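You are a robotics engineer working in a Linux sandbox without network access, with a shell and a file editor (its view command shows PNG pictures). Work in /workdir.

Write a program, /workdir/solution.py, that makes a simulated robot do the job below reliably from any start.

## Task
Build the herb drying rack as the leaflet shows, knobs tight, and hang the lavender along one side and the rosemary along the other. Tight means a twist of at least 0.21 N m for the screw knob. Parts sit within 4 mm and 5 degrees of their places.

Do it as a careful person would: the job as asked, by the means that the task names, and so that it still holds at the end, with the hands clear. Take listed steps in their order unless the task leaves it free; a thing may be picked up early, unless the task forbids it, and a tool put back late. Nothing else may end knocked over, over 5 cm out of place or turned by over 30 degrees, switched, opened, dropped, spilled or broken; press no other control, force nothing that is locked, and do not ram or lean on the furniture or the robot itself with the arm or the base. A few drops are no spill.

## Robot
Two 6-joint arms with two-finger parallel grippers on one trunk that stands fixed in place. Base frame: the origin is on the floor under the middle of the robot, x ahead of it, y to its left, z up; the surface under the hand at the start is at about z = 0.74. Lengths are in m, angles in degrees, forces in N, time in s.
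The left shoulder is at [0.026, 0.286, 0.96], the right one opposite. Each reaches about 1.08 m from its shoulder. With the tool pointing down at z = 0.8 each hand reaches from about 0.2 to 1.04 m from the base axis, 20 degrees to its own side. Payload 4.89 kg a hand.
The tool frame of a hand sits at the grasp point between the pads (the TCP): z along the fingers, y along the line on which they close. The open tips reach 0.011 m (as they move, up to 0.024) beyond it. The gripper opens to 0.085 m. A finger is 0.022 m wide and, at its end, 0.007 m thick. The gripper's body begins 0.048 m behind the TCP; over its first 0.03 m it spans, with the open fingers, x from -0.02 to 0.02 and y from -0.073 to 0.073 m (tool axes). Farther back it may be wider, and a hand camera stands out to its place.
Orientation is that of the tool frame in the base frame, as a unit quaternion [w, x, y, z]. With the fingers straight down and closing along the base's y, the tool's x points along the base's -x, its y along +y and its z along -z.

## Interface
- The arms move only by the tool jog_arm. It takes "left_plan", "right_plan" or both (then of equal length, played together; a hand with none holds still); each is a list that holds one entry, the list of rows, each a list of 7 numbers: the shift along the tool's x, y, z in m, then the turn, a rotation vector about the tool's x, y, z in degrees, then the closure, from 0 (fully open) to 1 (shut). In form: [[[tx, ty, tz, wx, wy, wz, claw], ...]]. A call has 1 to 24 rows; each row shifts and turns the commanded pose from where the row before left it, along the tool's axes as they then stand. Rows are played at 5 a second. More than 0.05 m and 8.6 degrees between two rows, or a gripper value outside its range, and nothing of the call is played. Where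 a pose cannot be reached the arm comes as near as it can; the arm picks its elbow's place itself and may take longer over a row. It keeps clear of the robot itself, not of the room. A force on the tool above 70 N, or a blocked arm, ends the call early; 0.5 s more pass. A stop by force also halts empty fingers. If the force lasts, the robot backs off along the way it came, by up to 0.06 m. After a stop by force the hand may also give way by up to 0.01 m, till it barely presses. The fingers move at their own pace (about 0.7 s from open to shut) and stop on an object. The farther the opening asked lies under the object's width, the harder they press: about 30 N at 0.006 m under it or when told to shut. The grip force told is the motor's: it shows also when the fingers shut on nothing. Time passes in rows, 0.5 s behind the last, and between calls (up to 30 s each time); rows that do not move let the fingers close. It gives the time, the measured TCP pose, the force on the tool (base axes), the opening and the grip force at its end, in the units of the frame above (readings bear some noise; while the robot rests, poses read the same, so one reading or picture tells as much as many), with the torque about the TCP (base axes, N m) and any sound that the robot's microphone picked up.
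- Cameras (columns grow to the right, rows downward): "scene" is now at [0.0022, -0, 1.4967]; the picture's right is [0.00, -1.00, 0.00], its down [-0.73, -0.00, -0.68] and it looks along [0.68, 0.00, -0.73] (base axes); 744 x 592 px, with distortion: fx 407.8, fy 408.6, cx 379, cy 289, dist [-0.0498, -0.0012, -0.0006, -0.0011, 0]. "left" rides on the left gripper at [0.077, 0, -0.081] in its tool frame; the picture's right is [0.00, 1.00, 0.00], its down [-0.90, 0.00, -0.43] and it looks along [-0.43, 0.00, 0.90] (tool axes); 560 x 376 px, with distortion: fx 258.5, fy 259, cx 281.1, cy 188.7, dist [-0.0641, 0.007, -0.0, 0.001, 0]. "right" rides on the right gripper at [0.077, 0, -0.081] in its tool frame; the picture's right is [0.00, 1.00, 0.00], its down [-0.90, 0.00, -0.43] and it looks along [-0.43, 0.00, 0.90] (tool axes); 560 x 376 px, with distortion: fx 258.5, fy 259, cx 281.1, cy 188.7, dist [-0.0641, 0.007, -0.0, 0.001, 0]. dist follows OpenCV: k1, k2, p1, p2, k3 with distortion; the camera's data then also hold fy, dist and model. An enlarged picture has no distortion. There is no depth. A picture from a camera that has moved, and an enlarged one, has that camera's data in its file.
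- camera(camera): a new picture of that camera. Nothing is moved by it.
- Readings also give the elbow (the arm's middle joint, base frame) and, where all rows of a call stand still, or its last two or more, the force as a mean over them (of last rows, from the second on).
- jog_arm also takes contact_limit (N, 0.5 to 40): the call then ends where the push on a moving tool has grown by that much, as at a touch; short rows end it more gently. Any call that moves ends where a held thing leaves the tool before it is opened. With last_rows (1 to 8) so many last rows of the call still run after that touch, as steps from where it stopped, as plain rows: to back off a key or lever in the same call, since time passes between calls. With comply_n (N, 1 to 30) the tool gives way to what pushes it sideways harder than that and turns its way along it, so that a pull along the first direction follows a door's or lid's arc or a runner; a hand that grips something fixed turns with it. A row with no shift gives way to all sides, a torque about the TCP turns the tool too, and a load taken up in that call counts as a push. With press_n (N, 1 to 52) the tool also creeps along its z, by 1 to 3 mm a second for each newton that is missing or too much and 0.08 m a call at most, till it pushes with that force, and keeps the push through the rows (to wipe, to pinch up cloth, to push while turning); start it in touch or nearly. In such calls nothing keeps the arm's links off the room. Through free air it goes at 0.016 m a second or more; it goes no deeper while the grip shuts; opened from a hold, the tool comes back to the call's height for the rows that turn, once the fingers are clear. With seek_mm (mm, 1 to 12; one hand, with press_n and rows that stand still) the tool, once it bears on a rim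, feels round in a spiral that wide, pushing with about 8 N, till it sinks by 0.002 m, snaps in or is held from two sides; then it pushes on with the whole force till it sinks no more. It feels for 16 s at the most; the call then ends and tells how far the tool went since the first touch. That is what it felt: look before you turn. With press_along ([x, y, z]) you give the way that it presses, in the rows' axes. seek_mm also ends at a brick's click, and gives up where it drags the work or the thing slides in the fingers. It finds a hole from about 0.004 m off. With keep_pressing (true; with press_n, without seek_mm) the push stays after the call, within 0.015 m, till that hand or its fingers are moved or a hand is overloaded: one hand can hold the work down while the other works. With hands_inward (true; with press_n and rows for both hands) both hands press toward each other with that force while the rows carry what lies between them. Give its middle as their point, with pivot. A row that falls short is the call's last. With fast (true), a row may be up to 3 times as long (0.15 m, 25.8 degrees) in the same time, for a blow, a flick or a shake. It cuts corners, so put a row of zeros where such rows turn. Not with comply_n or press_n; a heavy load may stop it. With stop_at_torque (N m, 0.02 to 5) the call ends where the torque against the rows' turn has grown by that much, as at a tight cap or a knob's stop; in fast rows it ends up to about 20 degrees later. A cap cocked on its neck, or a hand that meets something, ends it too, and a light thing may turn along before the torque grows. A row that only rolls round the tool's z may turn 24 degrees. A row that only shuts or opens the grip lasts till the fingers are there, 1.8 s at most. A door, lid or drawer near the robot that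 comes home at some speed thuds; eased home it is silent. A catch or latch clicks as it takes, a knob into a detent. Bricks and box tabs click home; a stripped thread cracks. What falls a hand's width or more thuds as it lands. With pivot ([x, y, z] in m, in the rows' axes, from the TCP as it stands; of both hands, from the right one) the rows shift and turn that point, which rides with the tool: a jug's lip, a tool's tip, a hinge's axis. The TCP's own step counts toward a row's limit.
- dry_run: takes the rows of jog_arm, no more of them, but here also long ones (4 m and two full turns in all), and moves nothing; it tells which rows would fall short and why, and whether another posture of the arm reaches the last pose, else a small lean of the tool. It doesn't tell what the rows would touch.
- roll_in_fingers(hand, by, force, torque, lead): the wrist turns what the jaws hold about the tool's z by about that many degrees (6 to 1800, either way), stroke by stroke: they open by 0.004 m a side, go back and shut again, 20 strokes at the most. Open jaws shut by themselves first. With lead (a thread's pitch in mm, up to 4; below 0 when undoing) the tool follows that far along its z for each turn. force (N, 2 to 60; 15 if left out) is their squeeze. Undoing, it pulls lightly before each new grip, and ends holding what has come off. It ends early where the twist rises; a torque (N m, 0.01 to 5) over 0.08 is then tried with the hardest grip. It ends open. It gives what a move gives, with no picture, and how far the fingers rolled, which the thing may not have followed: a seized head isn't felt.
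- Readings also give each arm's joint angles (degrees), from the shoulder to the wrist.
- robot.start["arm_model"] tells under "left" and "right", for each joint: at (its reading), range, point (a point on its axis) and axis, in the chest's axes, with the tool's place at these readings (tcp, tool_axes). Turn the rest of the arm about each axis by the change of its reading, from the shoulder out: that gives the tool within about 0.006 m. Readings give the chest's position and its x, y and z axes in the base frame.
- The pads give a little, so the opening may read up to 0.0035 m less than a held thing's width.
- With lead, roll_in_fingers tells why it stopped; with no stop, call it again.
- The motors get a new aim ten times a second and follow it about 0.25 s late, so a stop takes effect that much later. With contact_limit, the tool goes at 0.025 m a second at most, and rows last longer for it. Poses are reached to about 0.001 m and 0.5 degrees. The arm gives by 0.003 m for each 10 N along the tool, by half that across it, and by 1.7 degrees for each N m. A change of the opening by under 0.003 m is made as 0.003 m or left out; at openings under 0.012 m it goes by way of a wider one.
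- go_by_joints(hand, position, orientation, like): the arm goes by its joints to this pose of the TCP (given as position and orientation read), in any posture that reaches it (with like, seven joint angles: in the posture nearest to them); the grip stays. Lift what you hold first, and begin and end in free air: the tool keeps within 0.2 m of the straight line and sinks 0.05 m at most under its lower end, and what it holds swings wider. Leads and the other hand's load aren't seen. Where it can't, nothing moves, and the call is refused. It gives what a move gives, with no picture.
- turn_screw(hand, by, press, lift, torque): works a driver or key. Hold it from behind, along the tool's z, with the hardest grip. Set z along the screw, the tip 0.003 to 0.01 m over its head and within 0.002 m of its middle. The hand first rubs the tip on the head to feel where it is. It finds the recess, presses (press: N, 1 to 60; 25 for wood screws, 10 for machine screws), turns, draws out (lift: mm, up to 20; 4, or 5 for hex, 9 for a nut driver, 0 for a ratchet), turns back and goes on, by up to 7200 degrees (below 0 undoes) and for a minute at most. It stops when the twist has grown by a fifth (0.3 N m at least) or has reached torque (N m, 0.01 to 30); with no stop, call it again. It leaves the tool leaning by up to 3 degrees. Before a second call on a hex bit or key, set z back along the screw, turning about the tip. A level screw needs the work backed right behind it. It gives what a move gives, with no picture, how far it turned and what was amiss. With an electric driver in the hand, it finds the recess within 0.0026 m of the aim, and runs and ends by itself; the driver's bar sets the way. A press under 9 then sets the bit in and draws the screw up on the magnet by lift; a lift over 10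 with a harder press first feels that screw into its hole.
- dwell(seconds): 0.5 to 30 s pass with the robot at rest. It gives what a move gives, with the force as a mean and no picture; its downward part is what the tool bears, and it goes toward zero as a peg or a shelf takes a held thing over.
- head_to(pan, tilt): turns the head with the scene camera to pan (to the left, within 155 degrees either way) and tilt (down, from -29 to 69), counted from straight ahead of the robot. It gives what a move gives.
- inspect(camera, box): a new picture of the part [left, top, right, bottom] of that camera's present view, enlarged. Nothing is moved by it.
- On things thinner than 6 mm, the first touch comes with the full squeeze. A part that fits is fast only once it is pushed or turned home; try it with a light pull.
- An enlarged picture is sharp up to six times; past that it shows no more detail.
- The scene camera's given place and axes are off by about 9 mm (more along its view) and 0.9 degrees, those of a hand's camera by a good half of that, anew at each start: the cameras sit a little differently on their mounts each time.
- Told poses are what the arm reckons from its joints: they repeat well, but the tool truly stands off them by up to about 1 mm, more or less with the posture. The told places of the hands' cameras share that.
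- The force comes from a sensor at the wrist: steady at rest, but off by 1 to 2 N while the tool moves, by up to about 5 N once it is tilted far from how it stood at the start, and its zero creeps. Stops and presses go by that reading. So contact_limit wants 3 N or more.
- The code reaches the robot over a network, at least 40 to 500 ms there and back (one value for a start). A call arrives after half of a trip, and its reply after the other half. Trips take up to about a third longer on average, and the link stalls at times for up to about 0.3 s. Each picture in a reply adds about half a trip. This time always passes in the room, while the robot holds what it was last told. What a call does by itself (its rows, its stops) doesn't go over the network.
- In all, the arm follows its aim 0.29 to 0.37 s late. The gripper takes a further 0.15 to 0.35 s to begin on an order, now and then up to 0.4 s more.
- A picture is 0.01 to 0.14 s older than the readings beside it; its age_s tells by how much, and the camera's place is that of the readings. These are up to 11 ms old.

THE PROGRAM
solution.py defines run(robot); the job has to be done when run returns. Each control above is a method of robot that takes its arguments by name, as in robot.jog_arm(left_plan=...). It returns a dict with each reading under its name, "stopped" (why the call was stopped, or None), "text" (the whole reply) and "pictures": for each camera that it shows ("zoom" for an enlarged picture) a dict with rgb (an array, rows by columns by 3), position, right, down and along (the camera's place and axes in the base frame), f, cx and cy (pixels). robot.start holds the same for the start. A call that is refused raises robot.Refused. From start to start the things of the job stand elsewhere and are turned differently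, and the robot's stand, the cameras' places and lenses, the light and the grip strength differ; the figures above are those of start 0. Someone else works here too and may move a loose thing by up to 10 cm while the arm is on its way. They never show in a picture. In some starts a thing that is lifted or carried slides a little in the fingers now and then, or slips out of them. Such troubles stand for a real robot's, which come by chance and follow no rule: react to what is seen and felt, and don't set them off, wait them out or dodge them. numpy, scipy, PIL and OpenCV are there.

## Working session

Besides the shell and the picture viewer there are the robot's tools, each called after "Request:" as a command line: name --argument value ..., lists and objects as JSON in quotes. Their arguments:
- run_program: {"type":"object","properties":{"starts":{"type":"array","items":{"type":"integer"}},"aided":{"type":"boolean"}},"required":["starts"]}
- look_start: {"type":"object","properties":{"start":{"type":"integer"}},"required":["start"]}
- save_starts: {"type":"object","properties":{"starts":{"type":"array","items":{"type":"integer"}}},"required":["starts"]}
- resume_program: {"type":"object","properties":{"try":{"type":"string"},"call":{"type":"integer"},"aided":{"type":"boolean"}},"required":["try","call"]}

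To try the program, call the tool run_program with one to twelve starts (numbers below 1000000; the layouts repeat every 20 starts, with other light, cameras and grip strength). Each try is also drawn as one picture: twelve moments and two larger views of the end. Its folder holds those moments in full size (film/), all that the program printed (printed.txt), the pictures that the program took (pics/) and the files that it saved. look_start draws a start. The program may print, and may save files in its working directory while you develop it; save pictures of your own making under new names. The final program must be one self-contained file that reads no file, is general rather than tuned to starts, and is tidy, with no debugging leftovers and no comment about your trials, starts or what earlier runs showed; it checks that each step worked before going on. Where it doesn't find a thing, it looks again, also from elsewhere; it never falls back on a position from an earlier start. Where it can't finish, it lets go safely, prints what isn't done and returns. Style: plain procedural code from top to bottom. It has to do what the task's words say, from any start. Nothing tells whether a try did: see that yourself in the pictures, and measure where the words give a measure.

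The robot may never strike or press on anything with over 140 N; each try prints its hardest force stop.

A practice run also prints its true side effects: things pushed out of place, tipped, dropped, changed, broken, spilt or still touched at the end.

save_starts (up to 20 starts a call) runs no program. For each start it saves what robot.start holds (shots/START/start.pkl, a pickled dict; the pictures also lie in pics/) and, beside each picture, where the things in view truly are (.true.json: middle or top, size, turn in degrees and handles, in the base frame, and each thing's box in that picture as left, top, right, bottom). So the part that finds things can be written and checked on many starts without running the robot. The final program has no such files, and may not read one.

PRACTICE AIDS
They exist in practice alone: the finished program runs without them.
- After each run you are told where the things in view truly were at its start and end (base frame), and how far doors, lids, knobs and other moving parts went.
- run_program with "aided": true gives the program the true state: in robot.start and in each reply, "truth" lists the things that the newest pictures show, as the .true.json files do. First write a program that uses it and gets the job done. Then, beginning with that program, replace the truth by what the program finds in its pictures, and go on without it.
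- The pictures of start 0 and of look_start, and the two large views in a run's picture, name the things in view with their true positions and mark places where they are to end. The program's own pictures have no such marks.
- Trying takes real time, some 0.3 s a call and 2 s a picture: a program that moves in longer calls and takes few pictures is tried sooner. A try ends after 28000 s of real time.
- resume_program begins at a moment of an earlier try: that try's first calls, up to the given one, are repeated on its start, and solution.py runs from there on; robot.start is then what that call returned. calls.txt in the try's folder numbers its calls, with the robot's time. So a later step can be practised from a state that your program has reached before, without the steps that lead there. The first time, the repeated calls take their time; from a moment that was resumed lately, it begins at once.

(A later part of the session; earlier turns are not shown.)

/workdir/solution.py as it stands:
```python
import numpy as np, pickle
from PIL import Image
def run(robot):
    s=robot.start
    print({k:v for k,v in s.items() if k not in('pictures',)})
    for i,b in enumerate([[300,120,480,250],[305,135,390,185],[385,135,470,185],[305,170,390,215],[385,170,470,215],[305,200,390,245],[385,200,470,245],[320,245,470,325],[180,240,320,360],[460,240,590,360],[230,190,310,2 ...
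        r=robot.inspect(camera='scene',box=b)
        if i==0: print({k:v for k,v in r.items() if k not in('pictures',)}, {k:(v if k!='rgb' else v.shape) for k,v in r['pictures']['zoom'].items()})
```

View /tmp/a.png

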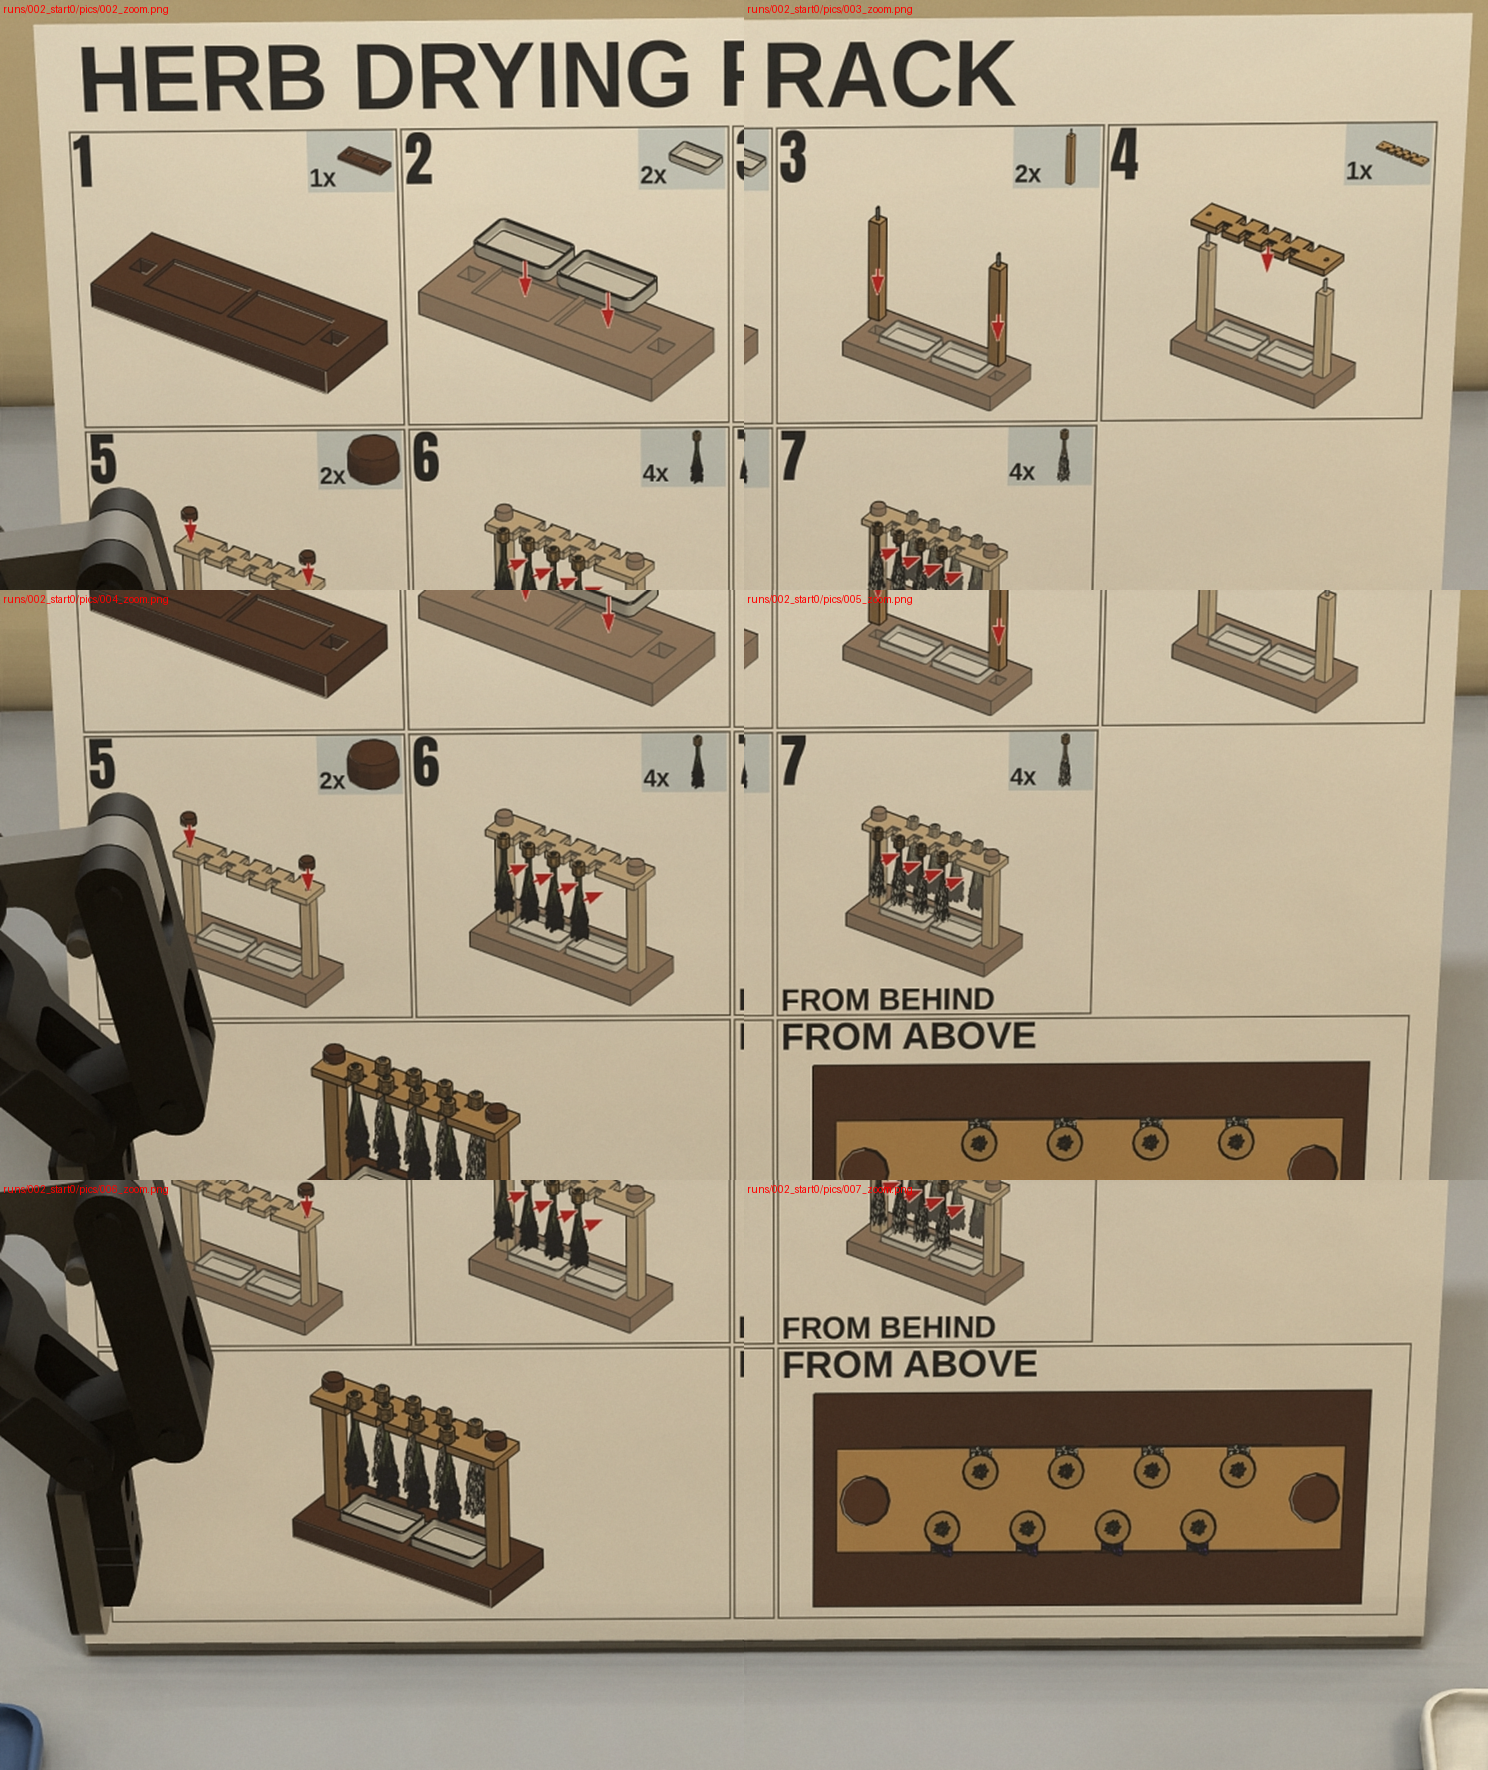

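View /tmp/b.png

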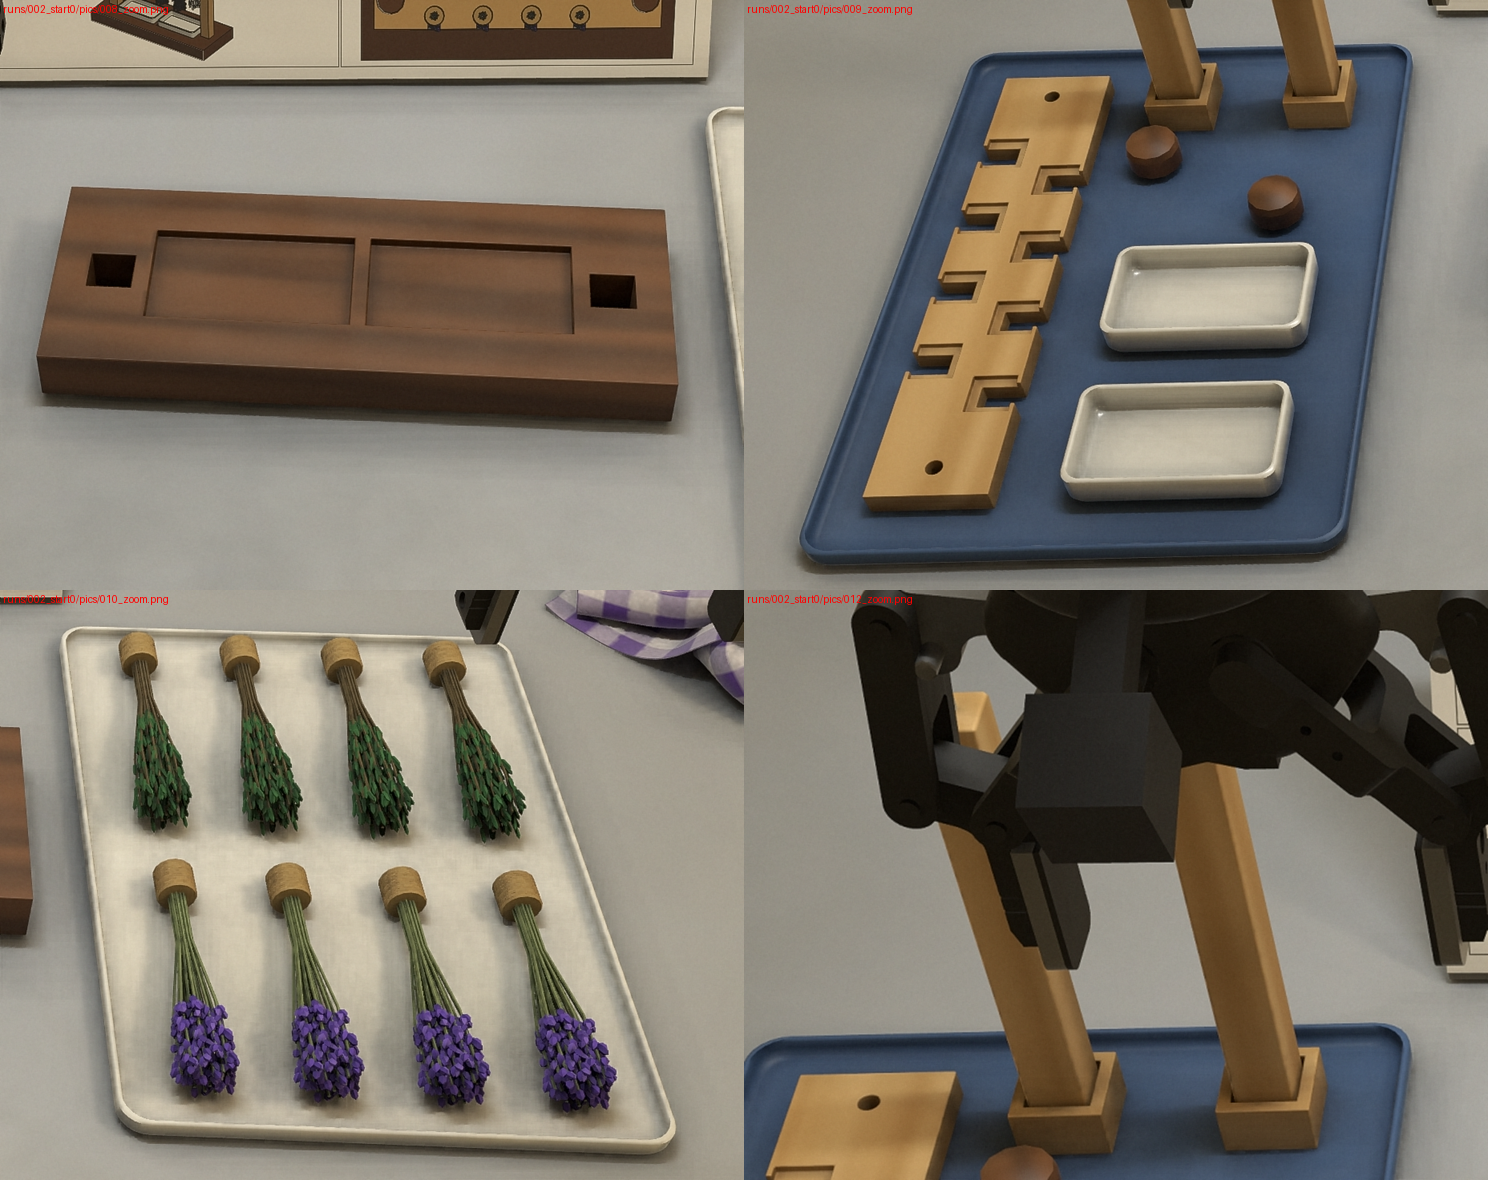

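View /tmp/c.png

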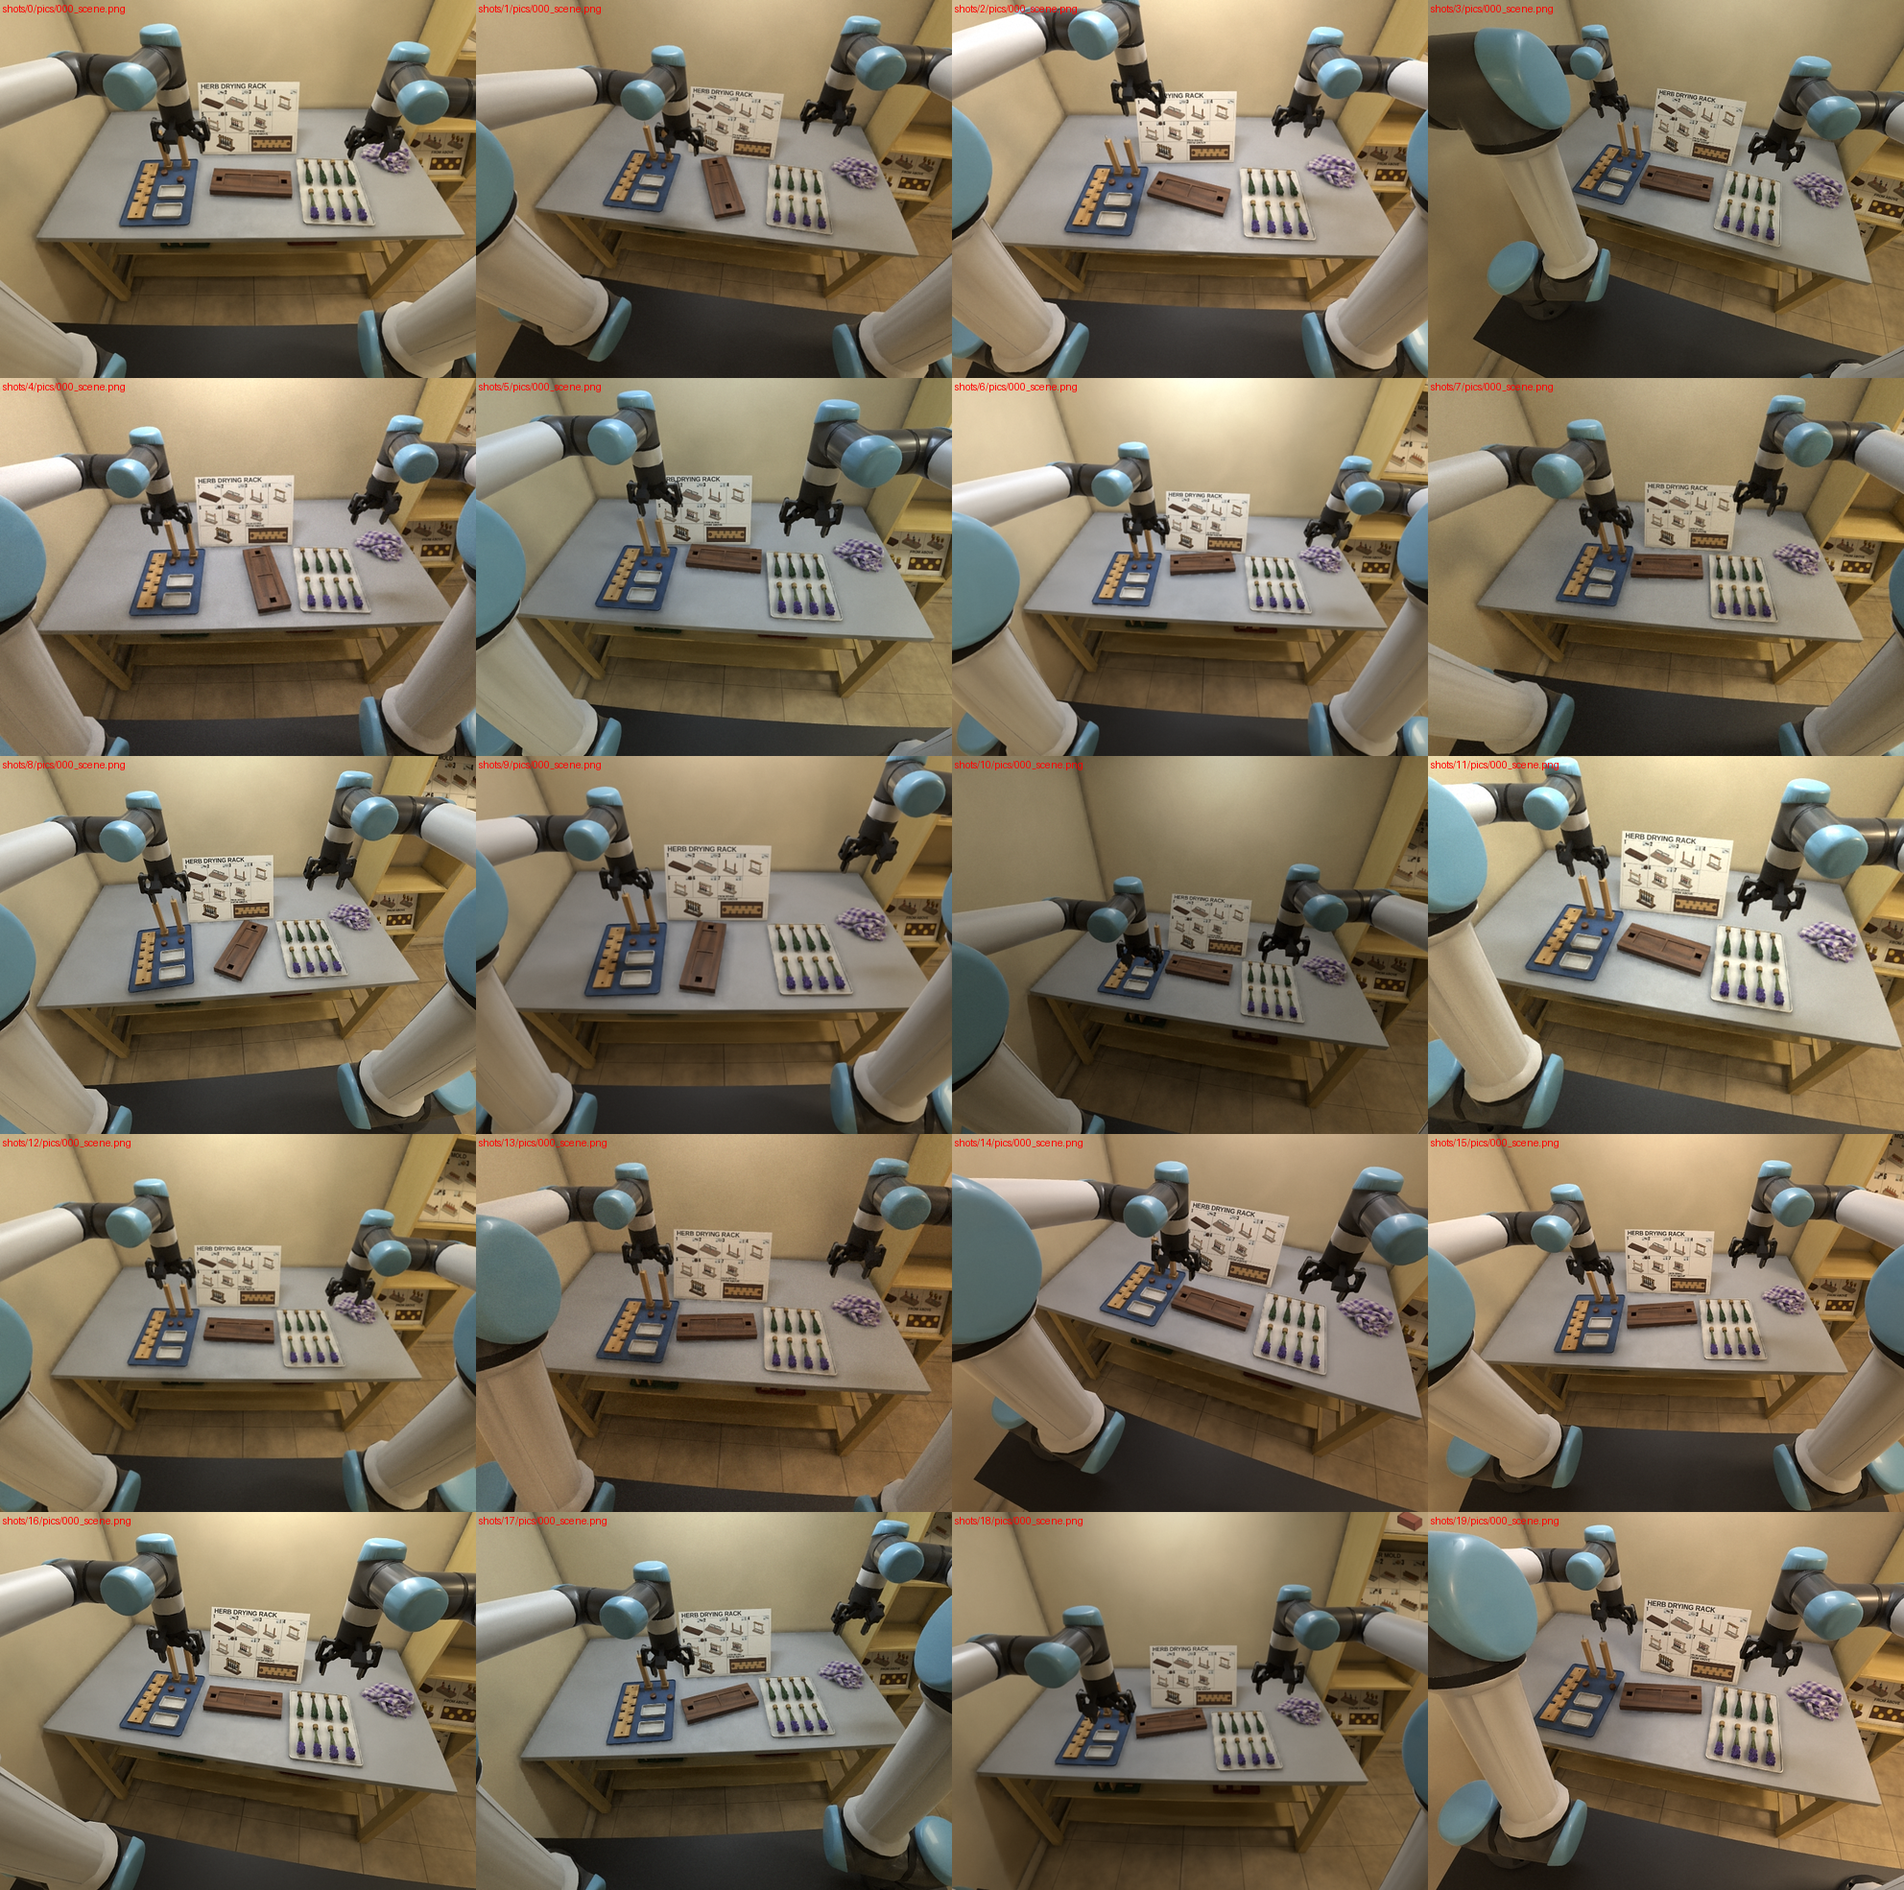

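```bash
cd /workdir; cat > tab.py <<'E'
import pickle,json,numpy as np
for i in range(20):
    s=pickle.load(open(f'shots/{i}/start.pkl','rb'))
    T={}
    for c in('scene','left','right'):
        for t in json.load(open(f'shots/{i}/pics/000_{c}.true.json'))['things']:
            T[(t['name'],tuple(t['centre']))]=t
    print(i,'L',s['left_position'],'R',s['right_position'],'head',s['head pan, tilt'],s['pictures']['scene']['position'],'chest',s['chest position'],s['chest axes'][0], s['pictures']['scene']['f'],s['pictures']['left']['f'])
    o=''
    last=None
    for (n,c),t in sorted(T.items()):
        if n!=last: o+=f"\n   {n[:8]} {t['size'] if i in(0,1,2) else ''}:"; last=n
        o+=f" ({c[0]:.3f},{c[1]:.3f},{c[2]:.3f}|{t['yaw']:.0f})"
    print(o[1:] if i<3 else '   '+' '.join(f"{n[:6]}({c[0]:.3f},{c[1]:.3f},{c[2]:.3f}|{t['yaw']:.0f})" for k,((n,c),t) in enumerate(sorted(T.items())) if 'bunch' not in n or k in(3,6,9,12)))
E
python3 tab.py; python3 -c "
import pickle
s=pickle.load(open('/workdir/shots/3/start.pkl','rb'))
print({k:(v if k!='rgb' else v.shape) for k,v in s['pictures']['left'].items()}); print(s.keys())"
```

```text
0 L [0.5375, 0.1586, 1.0525] R [0.5487, -0.3534, 1.0144] head [0.0, 47.1] [ 0.0022 -0.      1.4967] chest [0.0001, 0.0, 0.9601] [1.0, 0.0004, 0.0] 407.8 258.5
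   bud dish [0.1, 0.058, 0.018]: (0.555,0.275,0.753|-89) (0.645,0.276,0.753|-89)
   herb rac [0.31, 0.12, 0.03]: (0.688,-0.029,0.755|-94)
   lavender [0.032, 0.032, 0.145]: (0.571,-0.419,0.756|-94) (0.574,-0.363,0.756|-94) (0.577,-0.307,0.756|-94) (0.580,-0.251,0.756|-94)
   rack pos [0.022, 0.022, 0.209]: (0.791,0.318,0.848|-89) (0.792,0.243,0.848|-89)
   rosemary [0.032, 0.032, 0.145]: (0.740,-0.429,0.756|-94) (0.744,-0.373,0.756|-94) (0.747,-0.317,0.756|-94) (0.750,-0.261,0.756|-94)
   screw kn [0.028, 0.028, 0.021]: (0.709,0.255,0.754|-90) (0.748,0.326,0.754|60)
   slotted  [0.284, 0.058, 0.012]: (0.664,0.389,0.750|1)
1 L [0.5216, 0.2051, 1.0098] R [0.6045, -0.2224, 1.0753] head [8.2, 48.6] [-1.0000e-04  1.2400e-02  1.4945e+00] chest [0.0001, -0.0002, 0.96] [1.0, 0.0, 0.0] 353.8 258.5
   bud dish [0.1, 0.058, 0.018]: (0.508,0.382,0.753|-89) (0.598,0.383,0.753|-89)
   herb rac [0.31, 0.12, 0.03]: (0.618,0.085,0.755|-160)
   lavender [0.032, 0.032, 0.145]: (0.524,-0.319,0.756|-94) (0.526,-0.263,0.756|-94) (0.529,-0.207,0.756|-94) (0.532,-0.151,0.756|-94)
   rack pos [0.022, 0.022, 0.209]: (0.744,0.424,0.848|-89) (0.745,0.349,0.848|-89)
   rosemary [0.032, 0.032, 0.145]: (0.693,-0.327,0.756|-94) (0.696,-0.271,0.756|-94) (0.699,-0.215,0.756|-94) (0.701,-0.159,0.756|-94)
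   screw kn [0.028, 0.028, 0.021]: (0.684,0.430,0.754|37) (0.693,0.360,0.754|26)
   slotted  [0.284, 0.058, 0.012]: (0.618,0.495,0.750|1)
2 L [0.6122, 0.1764, 1.102] R [0.6353, -0.2916, 1.019] head [3.5, 49.1] [0.     0.0052 1.4937] chest [0.0001, 0.0001, 0.9599] [1.0, 0.0, 0.0] 366.5 258.5
   bud dish [0.1, 0.058, 0.018]: (0.454,0.323,0.753|-91) (0.544,0.321,0.753|-91)
   herb rac [0.31, 0.12, 0.03]: (0.588,0.047,0.755|-106)
   lavender [0.032, 0.032, 0.145]: (0.482,-0.367,0.756|-93) (0.484,-0.311,0.756|-93) (0.485,-0.255,0.756|-93) (0.487,-0.199,0.756|-93)
   rack pos [0.022, 0.022, 0.209]: (0.690,0.282,0.848|-91) (0.691,0.357,0.848|-91)
   rosemary [0.032, 0.032, 0.145]: (0.652,-0.373,0.756|-93) (0.654,-0.317,0.756|-93) (0.655,-0.261,0.756|-93) (0.657,-0.205,0.756|-93)
   screw kn [0.028, 0.028, 0.021]: (0.615,0.292,0.754|-144) (0.633,0.371,0.754|-87)
   slotted  [0.284, 0.058, 0.012]: (0.568,0.432,0.750|-1)
3 L [0.6474, 0.4661, 1.026] R [0.5484, -0.1156, 1.0313] head [16.9, 49.0] [-0.0035  0.0251  1.4938] chest [-0.0, -0.0001, 0.96] [1.0, 0.0, 0.0] 345.0 258.5
   bud di(0.506,0.458,0.753|-90) bud di(0.596,0.458,0.753|-90) herb r(0.628,0.193,0.755|-88) lavend(0.526,-0.213,0.756|-93) lavend(0.531,-0.046,0.756|-93) rack p(0.743,0.422,0.848|-90) rack p(0.743,0.497,0.848|-90) rosema(0.696,-0.219,0.756|-93) rosema(0.701,-0.051,0.756|-93) screw (0.675,0.422,0.754|90) screw (0.689,0.504,0.754|72) slotte(0.618,0.570,0.750|0)
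4 L [0.6402, 0.2205, 1.0121] R [0.6504, -0.4048, 1.029] head [-2.8, 45.6] [ 0.0037 -0.0044  1.4991] chest [-0.0, -0.0001, 0.9601] [1.0, 0.0, 0.0] 390.4 258.5
   bud di(0.562,0.241,0.753|-89) bud di(0.652,0.242,0.753|-89) herb r(0.665,-0.088,0.755|9) lavend(0.574,-0.419,0.756|-95) lavend(0.585,-0.251,0.756|-95) rack p(0.799,0.207,0.848|-89) rack p(0.799,0.282,0.848|-89) rosema(0.744,-0.430,0.756|-95) rosema(0.755,-0.263,0.756|-95) screw (0.751,0.210,0.754|-141) screw (0.756,0.291,0.754|-72) slotte(0.673,0.354,0.750|1)
5 L [0.5997, 0.24, 1.0949] R [0.5358, -0.1661, 1.0928] head [4.8, 45.2] [0.0038 0.0075 1.4996] chest [0.0001, 0.0, 0.9601] [1.0, 0.0, 0.0] 396.5 258.5
   bud di(0.556,0.358,0.753|-90) bud di(0.646,0.358,0.753|-90) herb r(0.774,0.061,0.755|-94) lavend(0.579,-0.326,0.756|-91) lavend(0.580,-0.158,0.756|-91) rack p(0.793,0.322,0.848|-90) rack p(0.793,0.397,0.848|-90) rosema(0.749,-0.327,0.756|-91) rosema(0.750,-0.159,0.756|-91) screw (0.709,0.329,0.754|135) screw (0.725,0.397,0.754|90) slotte(0.668,0.470,0.750|0)
6 L [0.5911, 0.2037, 1.0517] R [0.6602, -0.403, 1.0127] head [3.0, 43.0] [0.0061 0.0049 1.5032] chest [-0.0003, -0.0, 0.9599] [1.0, 0.0, 0.0] 352.6 258.5
   bud di(0.604,0.321,0.753|-89) bud di(0.694,0.322,0.753|-89) herb r(0.813,0.031,0.755|-82) lavend(0.631,-0.387,0.756|-92) lavend(0.634,-0.219,0.756|-92) rack p(0.841,0.287,0.848|-89) rack p(0.841,0.362,0.848|-89) rosema(0.800,-0.391,0.756|-92) rosema(0.804,-0.223,0.756|-92) screw (0.767,0.356,0.754|14) screw (0.773,0.287,0.754|91) slotte(0.715,0.434,0.750|1)
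7 L [0.5102, 0.2323, 1.0648] R [0.6181, -0.1992, 1.1014] head [4.9, 47.9] [1.1000e-03 7.5000e-03 1.4955e+00] chest [-0.0001, 0.0, 0.9599] [1.0, 0.0, 0.0] 350.6 258.5
   bud di(0.510,0.341,0.753|-90) bud di(0.596,0.353,0.753|82) herb r(0.673,0.081,0.755|-86) lavend(0.522,-0.150,0.756|-90) lavend(0.524,-0.318,0.756|-90) rack p(0.747,0.304,0.848|-90) rack p(0.747,0.379,0.848|-90) rosema(0.692,-0.148,0.756|-90) rosema(0.694,-0.316,0.756|-90) screw (0.694,0.285,0.754|159) screw (0.694,0.348,0.754|-144) slotte(0.622,0.453,0.750|0)
8 L [0.6147, 0.1823, 1.0642] R [0.594, -0.3081, 1.1063] head [-4.4, 46.4] [ 0.0027 -0.0068  1.4978] chest [0.0001, 0.0001, 0.96] [1.0, 0.0004, 0.0] 359.3 258.5
   bud di(0.557,0.231,0.753|-84) bud di(0.646,0.240,0.753|-84) herb r(0.669,-0.060,0.755|152) lavend(0.578,-0.436,0.756|-93) lavend(0.584,-0.268,0.756|-93) rack p(0.789,0.294,0.848|-84) rack p(0.796,0.220,0.848|-84) rosema(0.748,-0.442,0.756|-93) rosema(0.754,-0.274,0.756|-93) screw (0.721,0.287,0.754|96) screw (0.729,0.212,0.754|96) slotte(0.657,0.354,0.750|6)
9 L [0.6362, 0.2553, 1.0029] R [0.6433, -0.4137, 1.0999] head [-0.3, 47.4] [ 2.0000e-03 -4.0000e-04  1.4963e+00] chest [-0.0, -0.0, 0.96] [1.0, 0.0, 0.0] 408.4 258.5
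   bud di(0.508,0.267,0.753|-87) bud di(0.597,0.272,0.753|-87) herb r(0.618,0.036,0.755|172) lavend(0.532,-0.424,0.756|-91) lavend(0.532,-0.256,0.756|-91) rack p(0.742,0.318,0.848|-87) rack p(0.746,0.243,0.848|-87) rosema(0.702,-0.424,0.756|-91) rosema(0.702,-0.256,0.756|-91) screw (0.674,0.315,0.754|93) screw (0.678,0.240,0.754|93) slotte(0.614,0.385,0.750|3)
10 L [0.5292, 0.2879, 1.0077] R [0.5966, -0.1516, 1.0476] head [10.0, 35.2] [0.0109 0.017  1.5161] chest [-0.0001, -0.0001, 0.9598] [1.0, 0.0, 0.0] 361.7 258.5
   bud di(0.662,0.401,0.753|-90) bud di(0.752,0.401,0.753|-90) herb r(0.823,0.140,0.755|-95) lavend(0.682,-0.274,0.756|-91) lavend(0.682,-0.106,0.756|-91) rack p(0.899,0.365,0.848|-90) rack p(0.899,0.440,0.848|-90) rosema(0.852,-0.274,0.756|-91) rosema(0.852,-0.106,0.756|-91) screw (0.821,0.408,0.754|-99) screw (0.831,0.365,0.754|90) slotte(0.774,0.513,0.750|0)
11 L [0.6382, 0.3678, 1.0198] R [0.543, -0.1389, 1.0401] head [10.7, 47.8] [1.0000e-04 1.6300e-02 1.4956e+00] chest [0.0001, -0.0001, 0.9599] [1.0, 0.0, 0.0] 424.1 258.5
   bud di(0.506,0.408,0.753|-90) bud di(0.596,0.408,0.753|-90) herb r(0.624,0.130,0.755|79) lavend(0.535,-0.259,0.756|-91) lavend(0.535,-0.091,0.756|-91) rack p(0.743,0.372,0.848|-90) rack p(0.743,0.447,0.848|-90) rosema(0.705,-0.260,0.756|-91) rosema(0.705,-0.092,0.756|-91) screw (0.660,0.361,0.754|58) screw (0.675,0.447,0.754|90) slotte(0.618,0.520,0.750|0)
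12 L [0.585, 0.2213, 1.0823] R [0.5823, -0.344, 1.0163] head [0.6, 45.3] [4.1000e-03 1.0000e-03 1.4995e+00] chest [-0.0001, 0.0001, 0.96] [1.0, 0.0004, 0.0] 347.4 258.5
   bud di(0.556,0.308,0.753|-91) bud di(0.646,0.306,0.753|-91) herb r(0.688,0.019,0.755|-93) lavend(0.582,-0.374,0.756|-91) lavend(0.582,-0.206,0.756|-91) rack p(0.793,0.268,0.848|-91) rack p(0.794,0.343,0.848|-91) rosema(0.752,-0.374,0.756|-91) rosema(0.752,-0.206,0.756|-91) screw (0.725,0.298,0.754|68) screw (0.726,0.344,0.754|89) slotte(0.670,0.418,0.750|-1)
13 L [0.6727, 0.2787, 1.0472] R [0.6672, -0.3151, 1.0745] head [4.0, 44.0] [0.005  0.0063 1.5015] chest [0.0002, -0.0001, 0.9601] [1.0, 0.0004, 0.0] 409.7 258.5
   bud di(0.608,0.344,0.753|-91) bud di(0.698,0.343,0.753|-91) herb r(0.735,0.081,0.755|-84) lavend(0.622,-0.313,0.756|-93) lavend(0.627,-0.145,0.756|-93) rack p(0.844,0.305,0.848|-91) rack p(0.845,0.380,0.848|-91) rosema(0.792,-0.318,0.756|-93) rosema(0.797,-0.150,0.756|-93) screw (0.776,0.306,0.754|89) screw (0.785,0.362,0.754|-106) slotte(0.721,0.455,0.750|-1)
14 L [0.5345, 0.2702, 1.0032] R [0.5433, -0.1352, 1.0426] head [19.0, 50.2] [-0.0056  0.0277  1.492 ] chest [0.0001, 0.0002, 0.9601] [1.0, 0.0, 0.0] 390.4 258.5
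   bud di(0.559,0.444,0.753|-91) bud di(0.650,0.433,0.753|-91) herb r(0.665,0.181,0.755|-94) lavend(0.582,-0.224,0.756|-91) lavend(0.582,-0.056,0.756|-91) rack p(0.795,0.402,0.848|-91) rack p(0.797,0.477,0.848|-91) rosema(0.752,-0.224,0.756|-91) rosema(0.752,-0.056,0.756|-91) screw (0.718,0.391,0.754|37) screw (0.729,0.479,0.754|89) slotte(0.674,0.553,0.750|-1)
15 L [0.5759, 0.2949, 1.0165] R [0.63, -0.2305, 1.0593] head [2.0, 48.7] [5.0000e-04 3.0000e-03 1.4943e+00] chest [-0.0001, 0.0001, 0.9597] [1.0, 0.0, 0.0] 339.0 258.5
   bud di(0.511,0.345,0.753|-88) bud di(0.601,0.348,0.753|-88) herb r(0.662,0.078,0.755|-83) lavend(0.523,-0.143,0.756|-90) lavend(0.526,-0.311,0.756|-90) rack p(0.746,0.391,0.848|-88) rack p(0.749,0.316,0.848|-88) rosema(0.693,-0.141,0.756|-90) rosema(0.696,-0.309,0.756|-90) screw (0.669,0.301,0.754|114) screw (0.678,0.389,0.754|92) slotte(0.598,0.458,0.750|-175)
16 L [0.5285, 0.276, 1.0806] R [0.5394, -0.1522, 1.091] head [10.1, 45.4] [0.0026 0.0157 1.4995] chest [-0.0001, 0.0, 0.9601] [1.0, 0.0, 0.0] 391.9 258.5
   bud di(0.562,0.408,0.753|-90) bud di(0.652,0.409,0.753|-90) herb r(0.711,0.127,0.755|-88) lavend(0.567,-0.106,0.756|-89) lavend(0.573,-0.274,0.756|-89) rack p(0.799,0.373,0.848|-90) rack p(0.799,0.448,0.848|-90) rosema(0.737,-0.100,0.756|-89) rosema(0.743,-0.268,0.756|-89) screw (0.731,0.373,0.754|90) screw (0.731,0.448,0.754|90) slotte(0.673,0.521,0.750|0)
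17 L [0.5466, 0.124, 1.0404] R [0.6503, -0.4467, 1.1028] head [-1.1, 45.5] [ 0.0039 -0.0016  1.4992] chest [-0.0001, 0.0001, 0.9599] [1.0, 0.0, 0.0] 368.0 258.5
   bud di(0.557,0.247,0.753|-87) bud di(0.647,0.251,0.753|-87) herb r(0.678,-0.025,0.755|-73) lavend(0.582,-0.424,0.756|-91) lavend(0.582,-0.256,0.756|-91) rack p(0.792,0.297,0.848|-87) rack p(0.796,0.222,0.848|-87) rosema(0.752,-0.424,0.756|-91) rosema(0.752,-0.256,0.756|-91) screw (0.719,0.190,0.754|-50) screw (0.730,0.266,0.754|-3) slotte(0.664,0.364,0.750|3)
18 L [0.5043, 0.2454, 1.0702] R [0.6297, -0.2222, 1.084] head [2.4, 36.5] [0.0113 0.0041 1.5138] chest [-0.0001, -0.0, 0.9599] [1.0, 0.0, 0.0] 387.4 258.5
   bud di(0.656,0.408,0.753|-90) bud di(0.746,0.408,0.753|-90) herb r(0.837,0.138,0.755|-77) lavend(0.671,-0.098,0.756|-88) lavend(0.680,-0.266,0.756|-88) rack p(0.893,0.372,0.848|-90) rack p(0.893,0.447,0.848|-90) rosema(0.841,-0.089,0.756|-88) rosema(0.850,-0.257,0.756|-88) screw (0.805,0.422,0.754|17) screw (0.850,0.368,0.754|154) slotte(0.768,0.520,0.750|0)
19 L [0.6674, 0.3408, 1.01] R [0.5453, -0.1288, 1.0297] head [11.8, 49.2] [-0.0017  0.0176  1.4936] chest [-0.0001, -0.0001, 0.96] [1.0, 0.0, 0.0] 379.3 258.5
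   bud di(0.454,0.459,0.753|-91) bud di(0.544,0.457,0.753|-91) herb r(0.615,0.180,0.755|-82) lavend(0.475,-0.227,0.756|-92) lavend(0.479,-0.059,0.756|-92) rack p(0.690,0.419,0.848|-91) rack p(0.692,0.493,0.848|-91) rosema(0.645,-0.231,0.756|-92) rosema(0.649,-0.063,0.756|-92) screw (0.625,0.505,0.754|86) screw (0.633,0.390,0.754|22) slotte(0.568,0.569,0.750|-1)
{'position': array([0.5705, 0.4664, 1.1073]), 'right': array([7.e-04, 1.e+00, 7.e-04]), 'down': array([ 9.026e-01, -9.000e-04,  4.305e-01]), 'along': array([ 4.305e-01,  3.000e-04, -9.026e-01]), 'f': 258.5, 'cx': 281.1, 'cy': 188.7, 'fy': 259.0, 'dist': array([-0.0641,  0.007 , -0.    ,  0.001 ,  0.    ]), 'model': 'radial', 'age_s': 0.027, 'rgb': (376, 560, 3)}
dict_keys(['stopped', 'text', 'time', 'left_position', 'left_orientation', 'left_wrist_force', 'left_wrist_torque', 'left_grip_width', 'left_gripper_force', 'left_joint angles', 'left_elbow', 'right_position', 'right_orientation', 'right_wrist_force', 'right_wrist_torque', 'right_grip_width', 'right_gripper_force', 'right_joint angles', 'right_elbow', 'chest position', 'chest axes', 'head pan, tilt', 'pictures', 'arm_model'])
```

```bash
cd /workdir; mkdir -p dev; cat > dev/kin.py <<'E'
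import numpy as np, pickle
from scipy.spatial.transform import Rotation as Rot
s=pickle.load(open('/workdir/shots/0/start.pkl','rb'))
M=s['arm_model']; CH=np.array(s['chest position'])
IDX=[0,1,3,4,5,6]
def rod(a,t):
    K=np.array([[0,-a[2],a[1]],[a[2],0,-a[0]],[-a[1],a[0],0]]);return np.eye(3)+np.sin(t)*K+(1-np.cos(t))*K@K
def fk(h,q):
    m=M[h];R=np.eye(3);t=np.zeros(3);ax=[];pt=[]
    for k,i in enumerate(IDX):
        a=np.array(m['axis'][i]);a=a/np.linalg.norm(a);p=np.array(m['point'][i])
        ax.append(R@a);pt.append(R@p+t+CH)
        Ri=rod(a,np.radians(q[k]-m['at'][i]));t=t+R@(p-Ri@p);R=R@Ri
    return R@np.array(m['tcp'])+t+CH,R@np.array(m['tool_axes']).T,np.array(ax),np.array(pt)
def ik(h,p,R,q):
    q=np.array(q,float)
    for it in range(60):
        p0,R0,ax,pt=fk(h,q)
        e=np.r_[p-p0,0.3*Rot.from_matrix(R@R0.T).as_rotvec()]
        if np.linalg.norm(e)<1e-4: return q
        J=np.vstack([np.cross(ax,p0-pt).T,0.3*ax.T])
        d=np.degrees(np.linalg.solve(J.T@J+1e-5*np.eye(6),J.T@e));q+=d*min(1,15/np.abs(d).max())
    return None
DOWN=np.array([[-1,0,0],[0,1,0],[0,0,-1.]])
if __name__=='__main__':
    import json
    for h in M:
        q0=[M[h]['at'][i] for i in IDX]; print(np.round(fk(h,q0)[3],3))
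    q0=[M['left']['at'][i] for i in IDX]
    for i in range(20):
        T=json.load(open(f'/workdir/shots/{i}/pics/000_scene.true.json'))['things']
        b=[t for t in T if 'base' in t['name']][0]; a=np.radians(b['yaw']);u=np.array([np.cos(a),np.sin(a),0]);v=np.array([-u[1],u[0],0])
        o=[]
        for du,dv in[(.126,0),(-.126,0),(.084,.055),(-.084,.055),(.084,-.055),(-.084,-.055)]:
            p=np.array(b['centre'])+du*u+dv*v;p[2]=0.98
            q=ik('left',p,DOWN,q0);o.append(None if q is None else round(q[2]))
        po=[]
        for t in T:
            if 'post' in t['name']:
                q=ik('left',np.r_[t['centre'][:2],0.97],DOWN,q0);po.append(None if q is None else round(q[2]))
        print(i,b['centre'],b['yaw'],o,po)
E
python3 dev/kin.py
```

```text
[[0.06  0.42  0.96 ]
 [0.026 0.286 0.96 ]
 [0.103 0.402 1.383]
 [0.473 0.306 1.295]
 [0.441 0.183 1.295]
 [0.538 0.158 1.195]]
[[ 0.06  -0.42   0.96 ]
 [ 0.079 -0.283  0.96 ]
 [ 0.065 -0.414  1.385]
 [ 0.432 -0.466  1.256]
 [ 0.45  -0.34   1.256]
 [ 0.549 -0.354  1.156]]
0 [0.688, -0.029, 0.755] -94.0 [35, 73, 25, 57, 58, 80] [69, 65]
1 [0.618, 0.085, 0.755] -160.0 [99, 68, 87, 66, 103, 83] [81, 80]
2 [0.588, 0.047, 0.755] -106.0 [77, 92, 70, 81, 90, 100] [90, 88]
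3 [0.628, 0.193, 0.755] -88.0 [82, 100, 77, 89, 95, 107] [80, 81]
4 [0.665, -0.088, 0.755] 9.0 [14, 73, 48, 78, None, 56] [65, 61]
5 [0.774, 0.061, 0.755] -94.0 [30, 63, 2, 43, 55, 72] [70, 68]
6 [0.813, 0.031, 0.755] -82.0 [None, 57, None, 33, 29, 64] [57, 55]
7 [0.673, 0.081, 0.755] -86.0 [58, 88, 53, 75, 75, 94] [80, 78]
8 [0.669, -0.06, 0.755] 152.0 [86, None, 75, 22, 80, 32] [68, 63]
9 [0.618, 0.036, 0.755] 172.0 [101, 54, 89, 58, 99, 69] [79, 75]
10 [0.823, 0.14, 0.755] -95.0 [30, 54, None, 33, 55, 67] [39, 38]
11 [0.624, 0.13, 0.755] 79.0 [93, 80, 102, 93, 82, 73] [81, 80]
12 [0.688, 0.019, 0.755] -93.0 [47, 78, 39, 63, 66, 85] [69, 66]
13 [0.735, 0.081, 0.755] -84.0 [41, 77, 33, 62, 62, 83] [56, 55]
14 [0.665, 0.181, 0.755] -94.0 [77, 91, 69, 80, 90, 99] [69, 69]
15 [0.662, 0.078, 0.755] -83.0 [59, 91, 55, 78, 75, 95] [80, 78]
16 [0.711, 0.127, 0.755] -88.0 [58, 83, 51, 69, 74, 90] [68, 68]
17 [0.678, -0.025, 0.755] -73.0 [24, 83, 26, 69, 51, 84] [68, 63]
18 [0.837, 0.138, 0.755] -77.0 [None, 61, None, 40, 40, 68] [41, 41]
19 [0.615, 0.18, 0.755] -82.0 [81, 104, 77, 92, 94, 109] [90, 91]
```

```bash
cd /workdir; cat > dev/mlib.py <<'E'
import numpy as np, cv2, pickle, time
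from scipy.spatial.transform import Rotation as Rot
S={}
DOWN=np.array([[-1.,0,0],[0,1,0],[0,0,-1]])
Z=np.array([0,0,1.])
def rz(d): return Rot.from_euler('z',d,degrees=True).as_matrix()
def ry(d): return Rot.from_euler('y',d,degrees=True).as_matrix()
def rx(d): return Rot.from_euler('x',d,degrees=True).as_matrix()
def down(yaw): return rz(yaw)@DOWN
def begin(robot):
    S['robot']=robot;S['r']=robot.start;S['claw']={h:min(1,max(0,1-robot.start[h+'_grip_width']/0.085)) for h in('left','right')};S['n']=0
def pose(h):
    r=S['r'];q=r[h+'_orientation']
    return np.array(r[h+'_position']),Rot.from_quat([q[1],q[2],q[3],q[0]]).as_matrix()
def brief(h,tag=''):
    r=S['r'];p,R=pose(h)
    print(f"{tag} t={r['time']:.1f} p={p.round(4)} zt={R[:,2].round(3)} yaw={np.degrees(np.arctan2(-R[0,1],R[1,1])):.2f} F={r[h+'_wrist_force']} T={r[h+'_wrist_torque']} w={r[h+'_grip_width']} gf={r[h+'_gripper_force']} stop={r['stopped']}",[l for l in r['text'].split('\n') if not l.startswith(('left_','right_','time','chest','head'))])
def rows_to(p0,R0,p1,R1,claw,step=0.04,turn=8,n=None):
    w=Rot.from_matrix(R0.T@R1).as_rotvec()
    n=n or max(1,int(np.ceil(max(np.linalg.norm(p1-p0)/step,np.degrees(np.linalg.norm(w))/turn))))
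    rows=[];R=R0;dR=Rot.from_rotvec(w/n).as_matrix()
    for k in range(n):
        rows.append([float(v) for v in np.r_[R.T@(p1-p0)/n,np.degrees(w/n),claw]]);R=R@dR
    return rows
def jog(h,rows,**kw):
    for i in range(0,len(rows),24):
        S['r']=S['robot'].jog_arm(**{h+'_plan':[rows[i:i+24]]},**kw)
        if S['r']['stopped']: break
    return S['r']
def move(h,p,R=None,width=None,step=0.04,turn=8,**kw):
    p0,R0=pose(h)
    if width is not None: S['claw'][h]=float(np.clip(1-width/0.085,0,1))
    return jog(h,rows_to(p0,R0,np.array(p,float),R0 if R is None else R,S['claw'][h],step,turn),**kw)
def grip(h,width):
    S['claw'][h]=float(np.clip(1-width/0.085,0,1))
    return jog(h,[[0,0,0,0,0,0,S['claw'][h]]])
def keep(name,pic,h=None,extra=None):
    d=dict(pic=pic,r={k:v for k,v in S['r'].items() if k not in('pictures',)},h=h,extra=extra)
    pickle.dump(d,open(name+'.pkl','wb'))
def shot(name,h,box=None):
    if box is None: r=S['robot'].camera(camera=h);pic=r['pictures'][h]
    else: r=S['robot'].inspect(camera=h,box=[int(b) for b in box]);pic=r['pictures']['zoom']
    keep(name,pic,h,r.get('truth'));return pic
def truth(name):
    return [t for t in S['robot'].start['truth'] if name in t['name']]
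E
cat > dev/e1.py <<'E'
def run(robot):
    begin(robot);t0=time.time()
    b=truth('base')[0];c=np.array(b['centre'])
    r=move('right',[0.5,-0.45,1.1],down(0));brief('right');print(r['pictures'].keys(),time.time()-t0)
    r=move('left',[c[0]+0.05,c[1],0.95],down(0));brief('left');print(r['pictures'].keys(),time.time()-t0)
    shot('b0','left');print(time.time()-t0)
    shot('b1','left',[100,20,460,260]);print(time.time()-t0)
    r=move('left',[c[0],c[1],0.80],down(b['yaw']),width=0.03);brief('left')
    shot('b2','left')
    r=move('left',[c[0],c[1],0.78],contact_limit=5);brief('left')
    r=move('left',[c[0],c[1],0.76],contact_limit=5);brief('left')
    r=move('left',pose('left')[0]+[0,0,0.001]);brief('left')
    grip('left',0);brief('left')
    shot('b3','left');shot('b4','scene',[320,230,470,330])
    r=move('left',pose('left')[0]+[-0.07,0.01,0],step=0.01);brief('left')
    r=move('left',pose('left')[0],rz(35)@pose('left')[1],turn=3);brief('left')
    grip('left',0.03);brief('left')
    r=move('left',pose('left')[0]+[0,0,0.15]);brief('left')
    shot('b5','left')
    print(time.time()-t0)
E
cat dev/mlib.py dev/e1.py > solution.py
```

```text
(no output)
```

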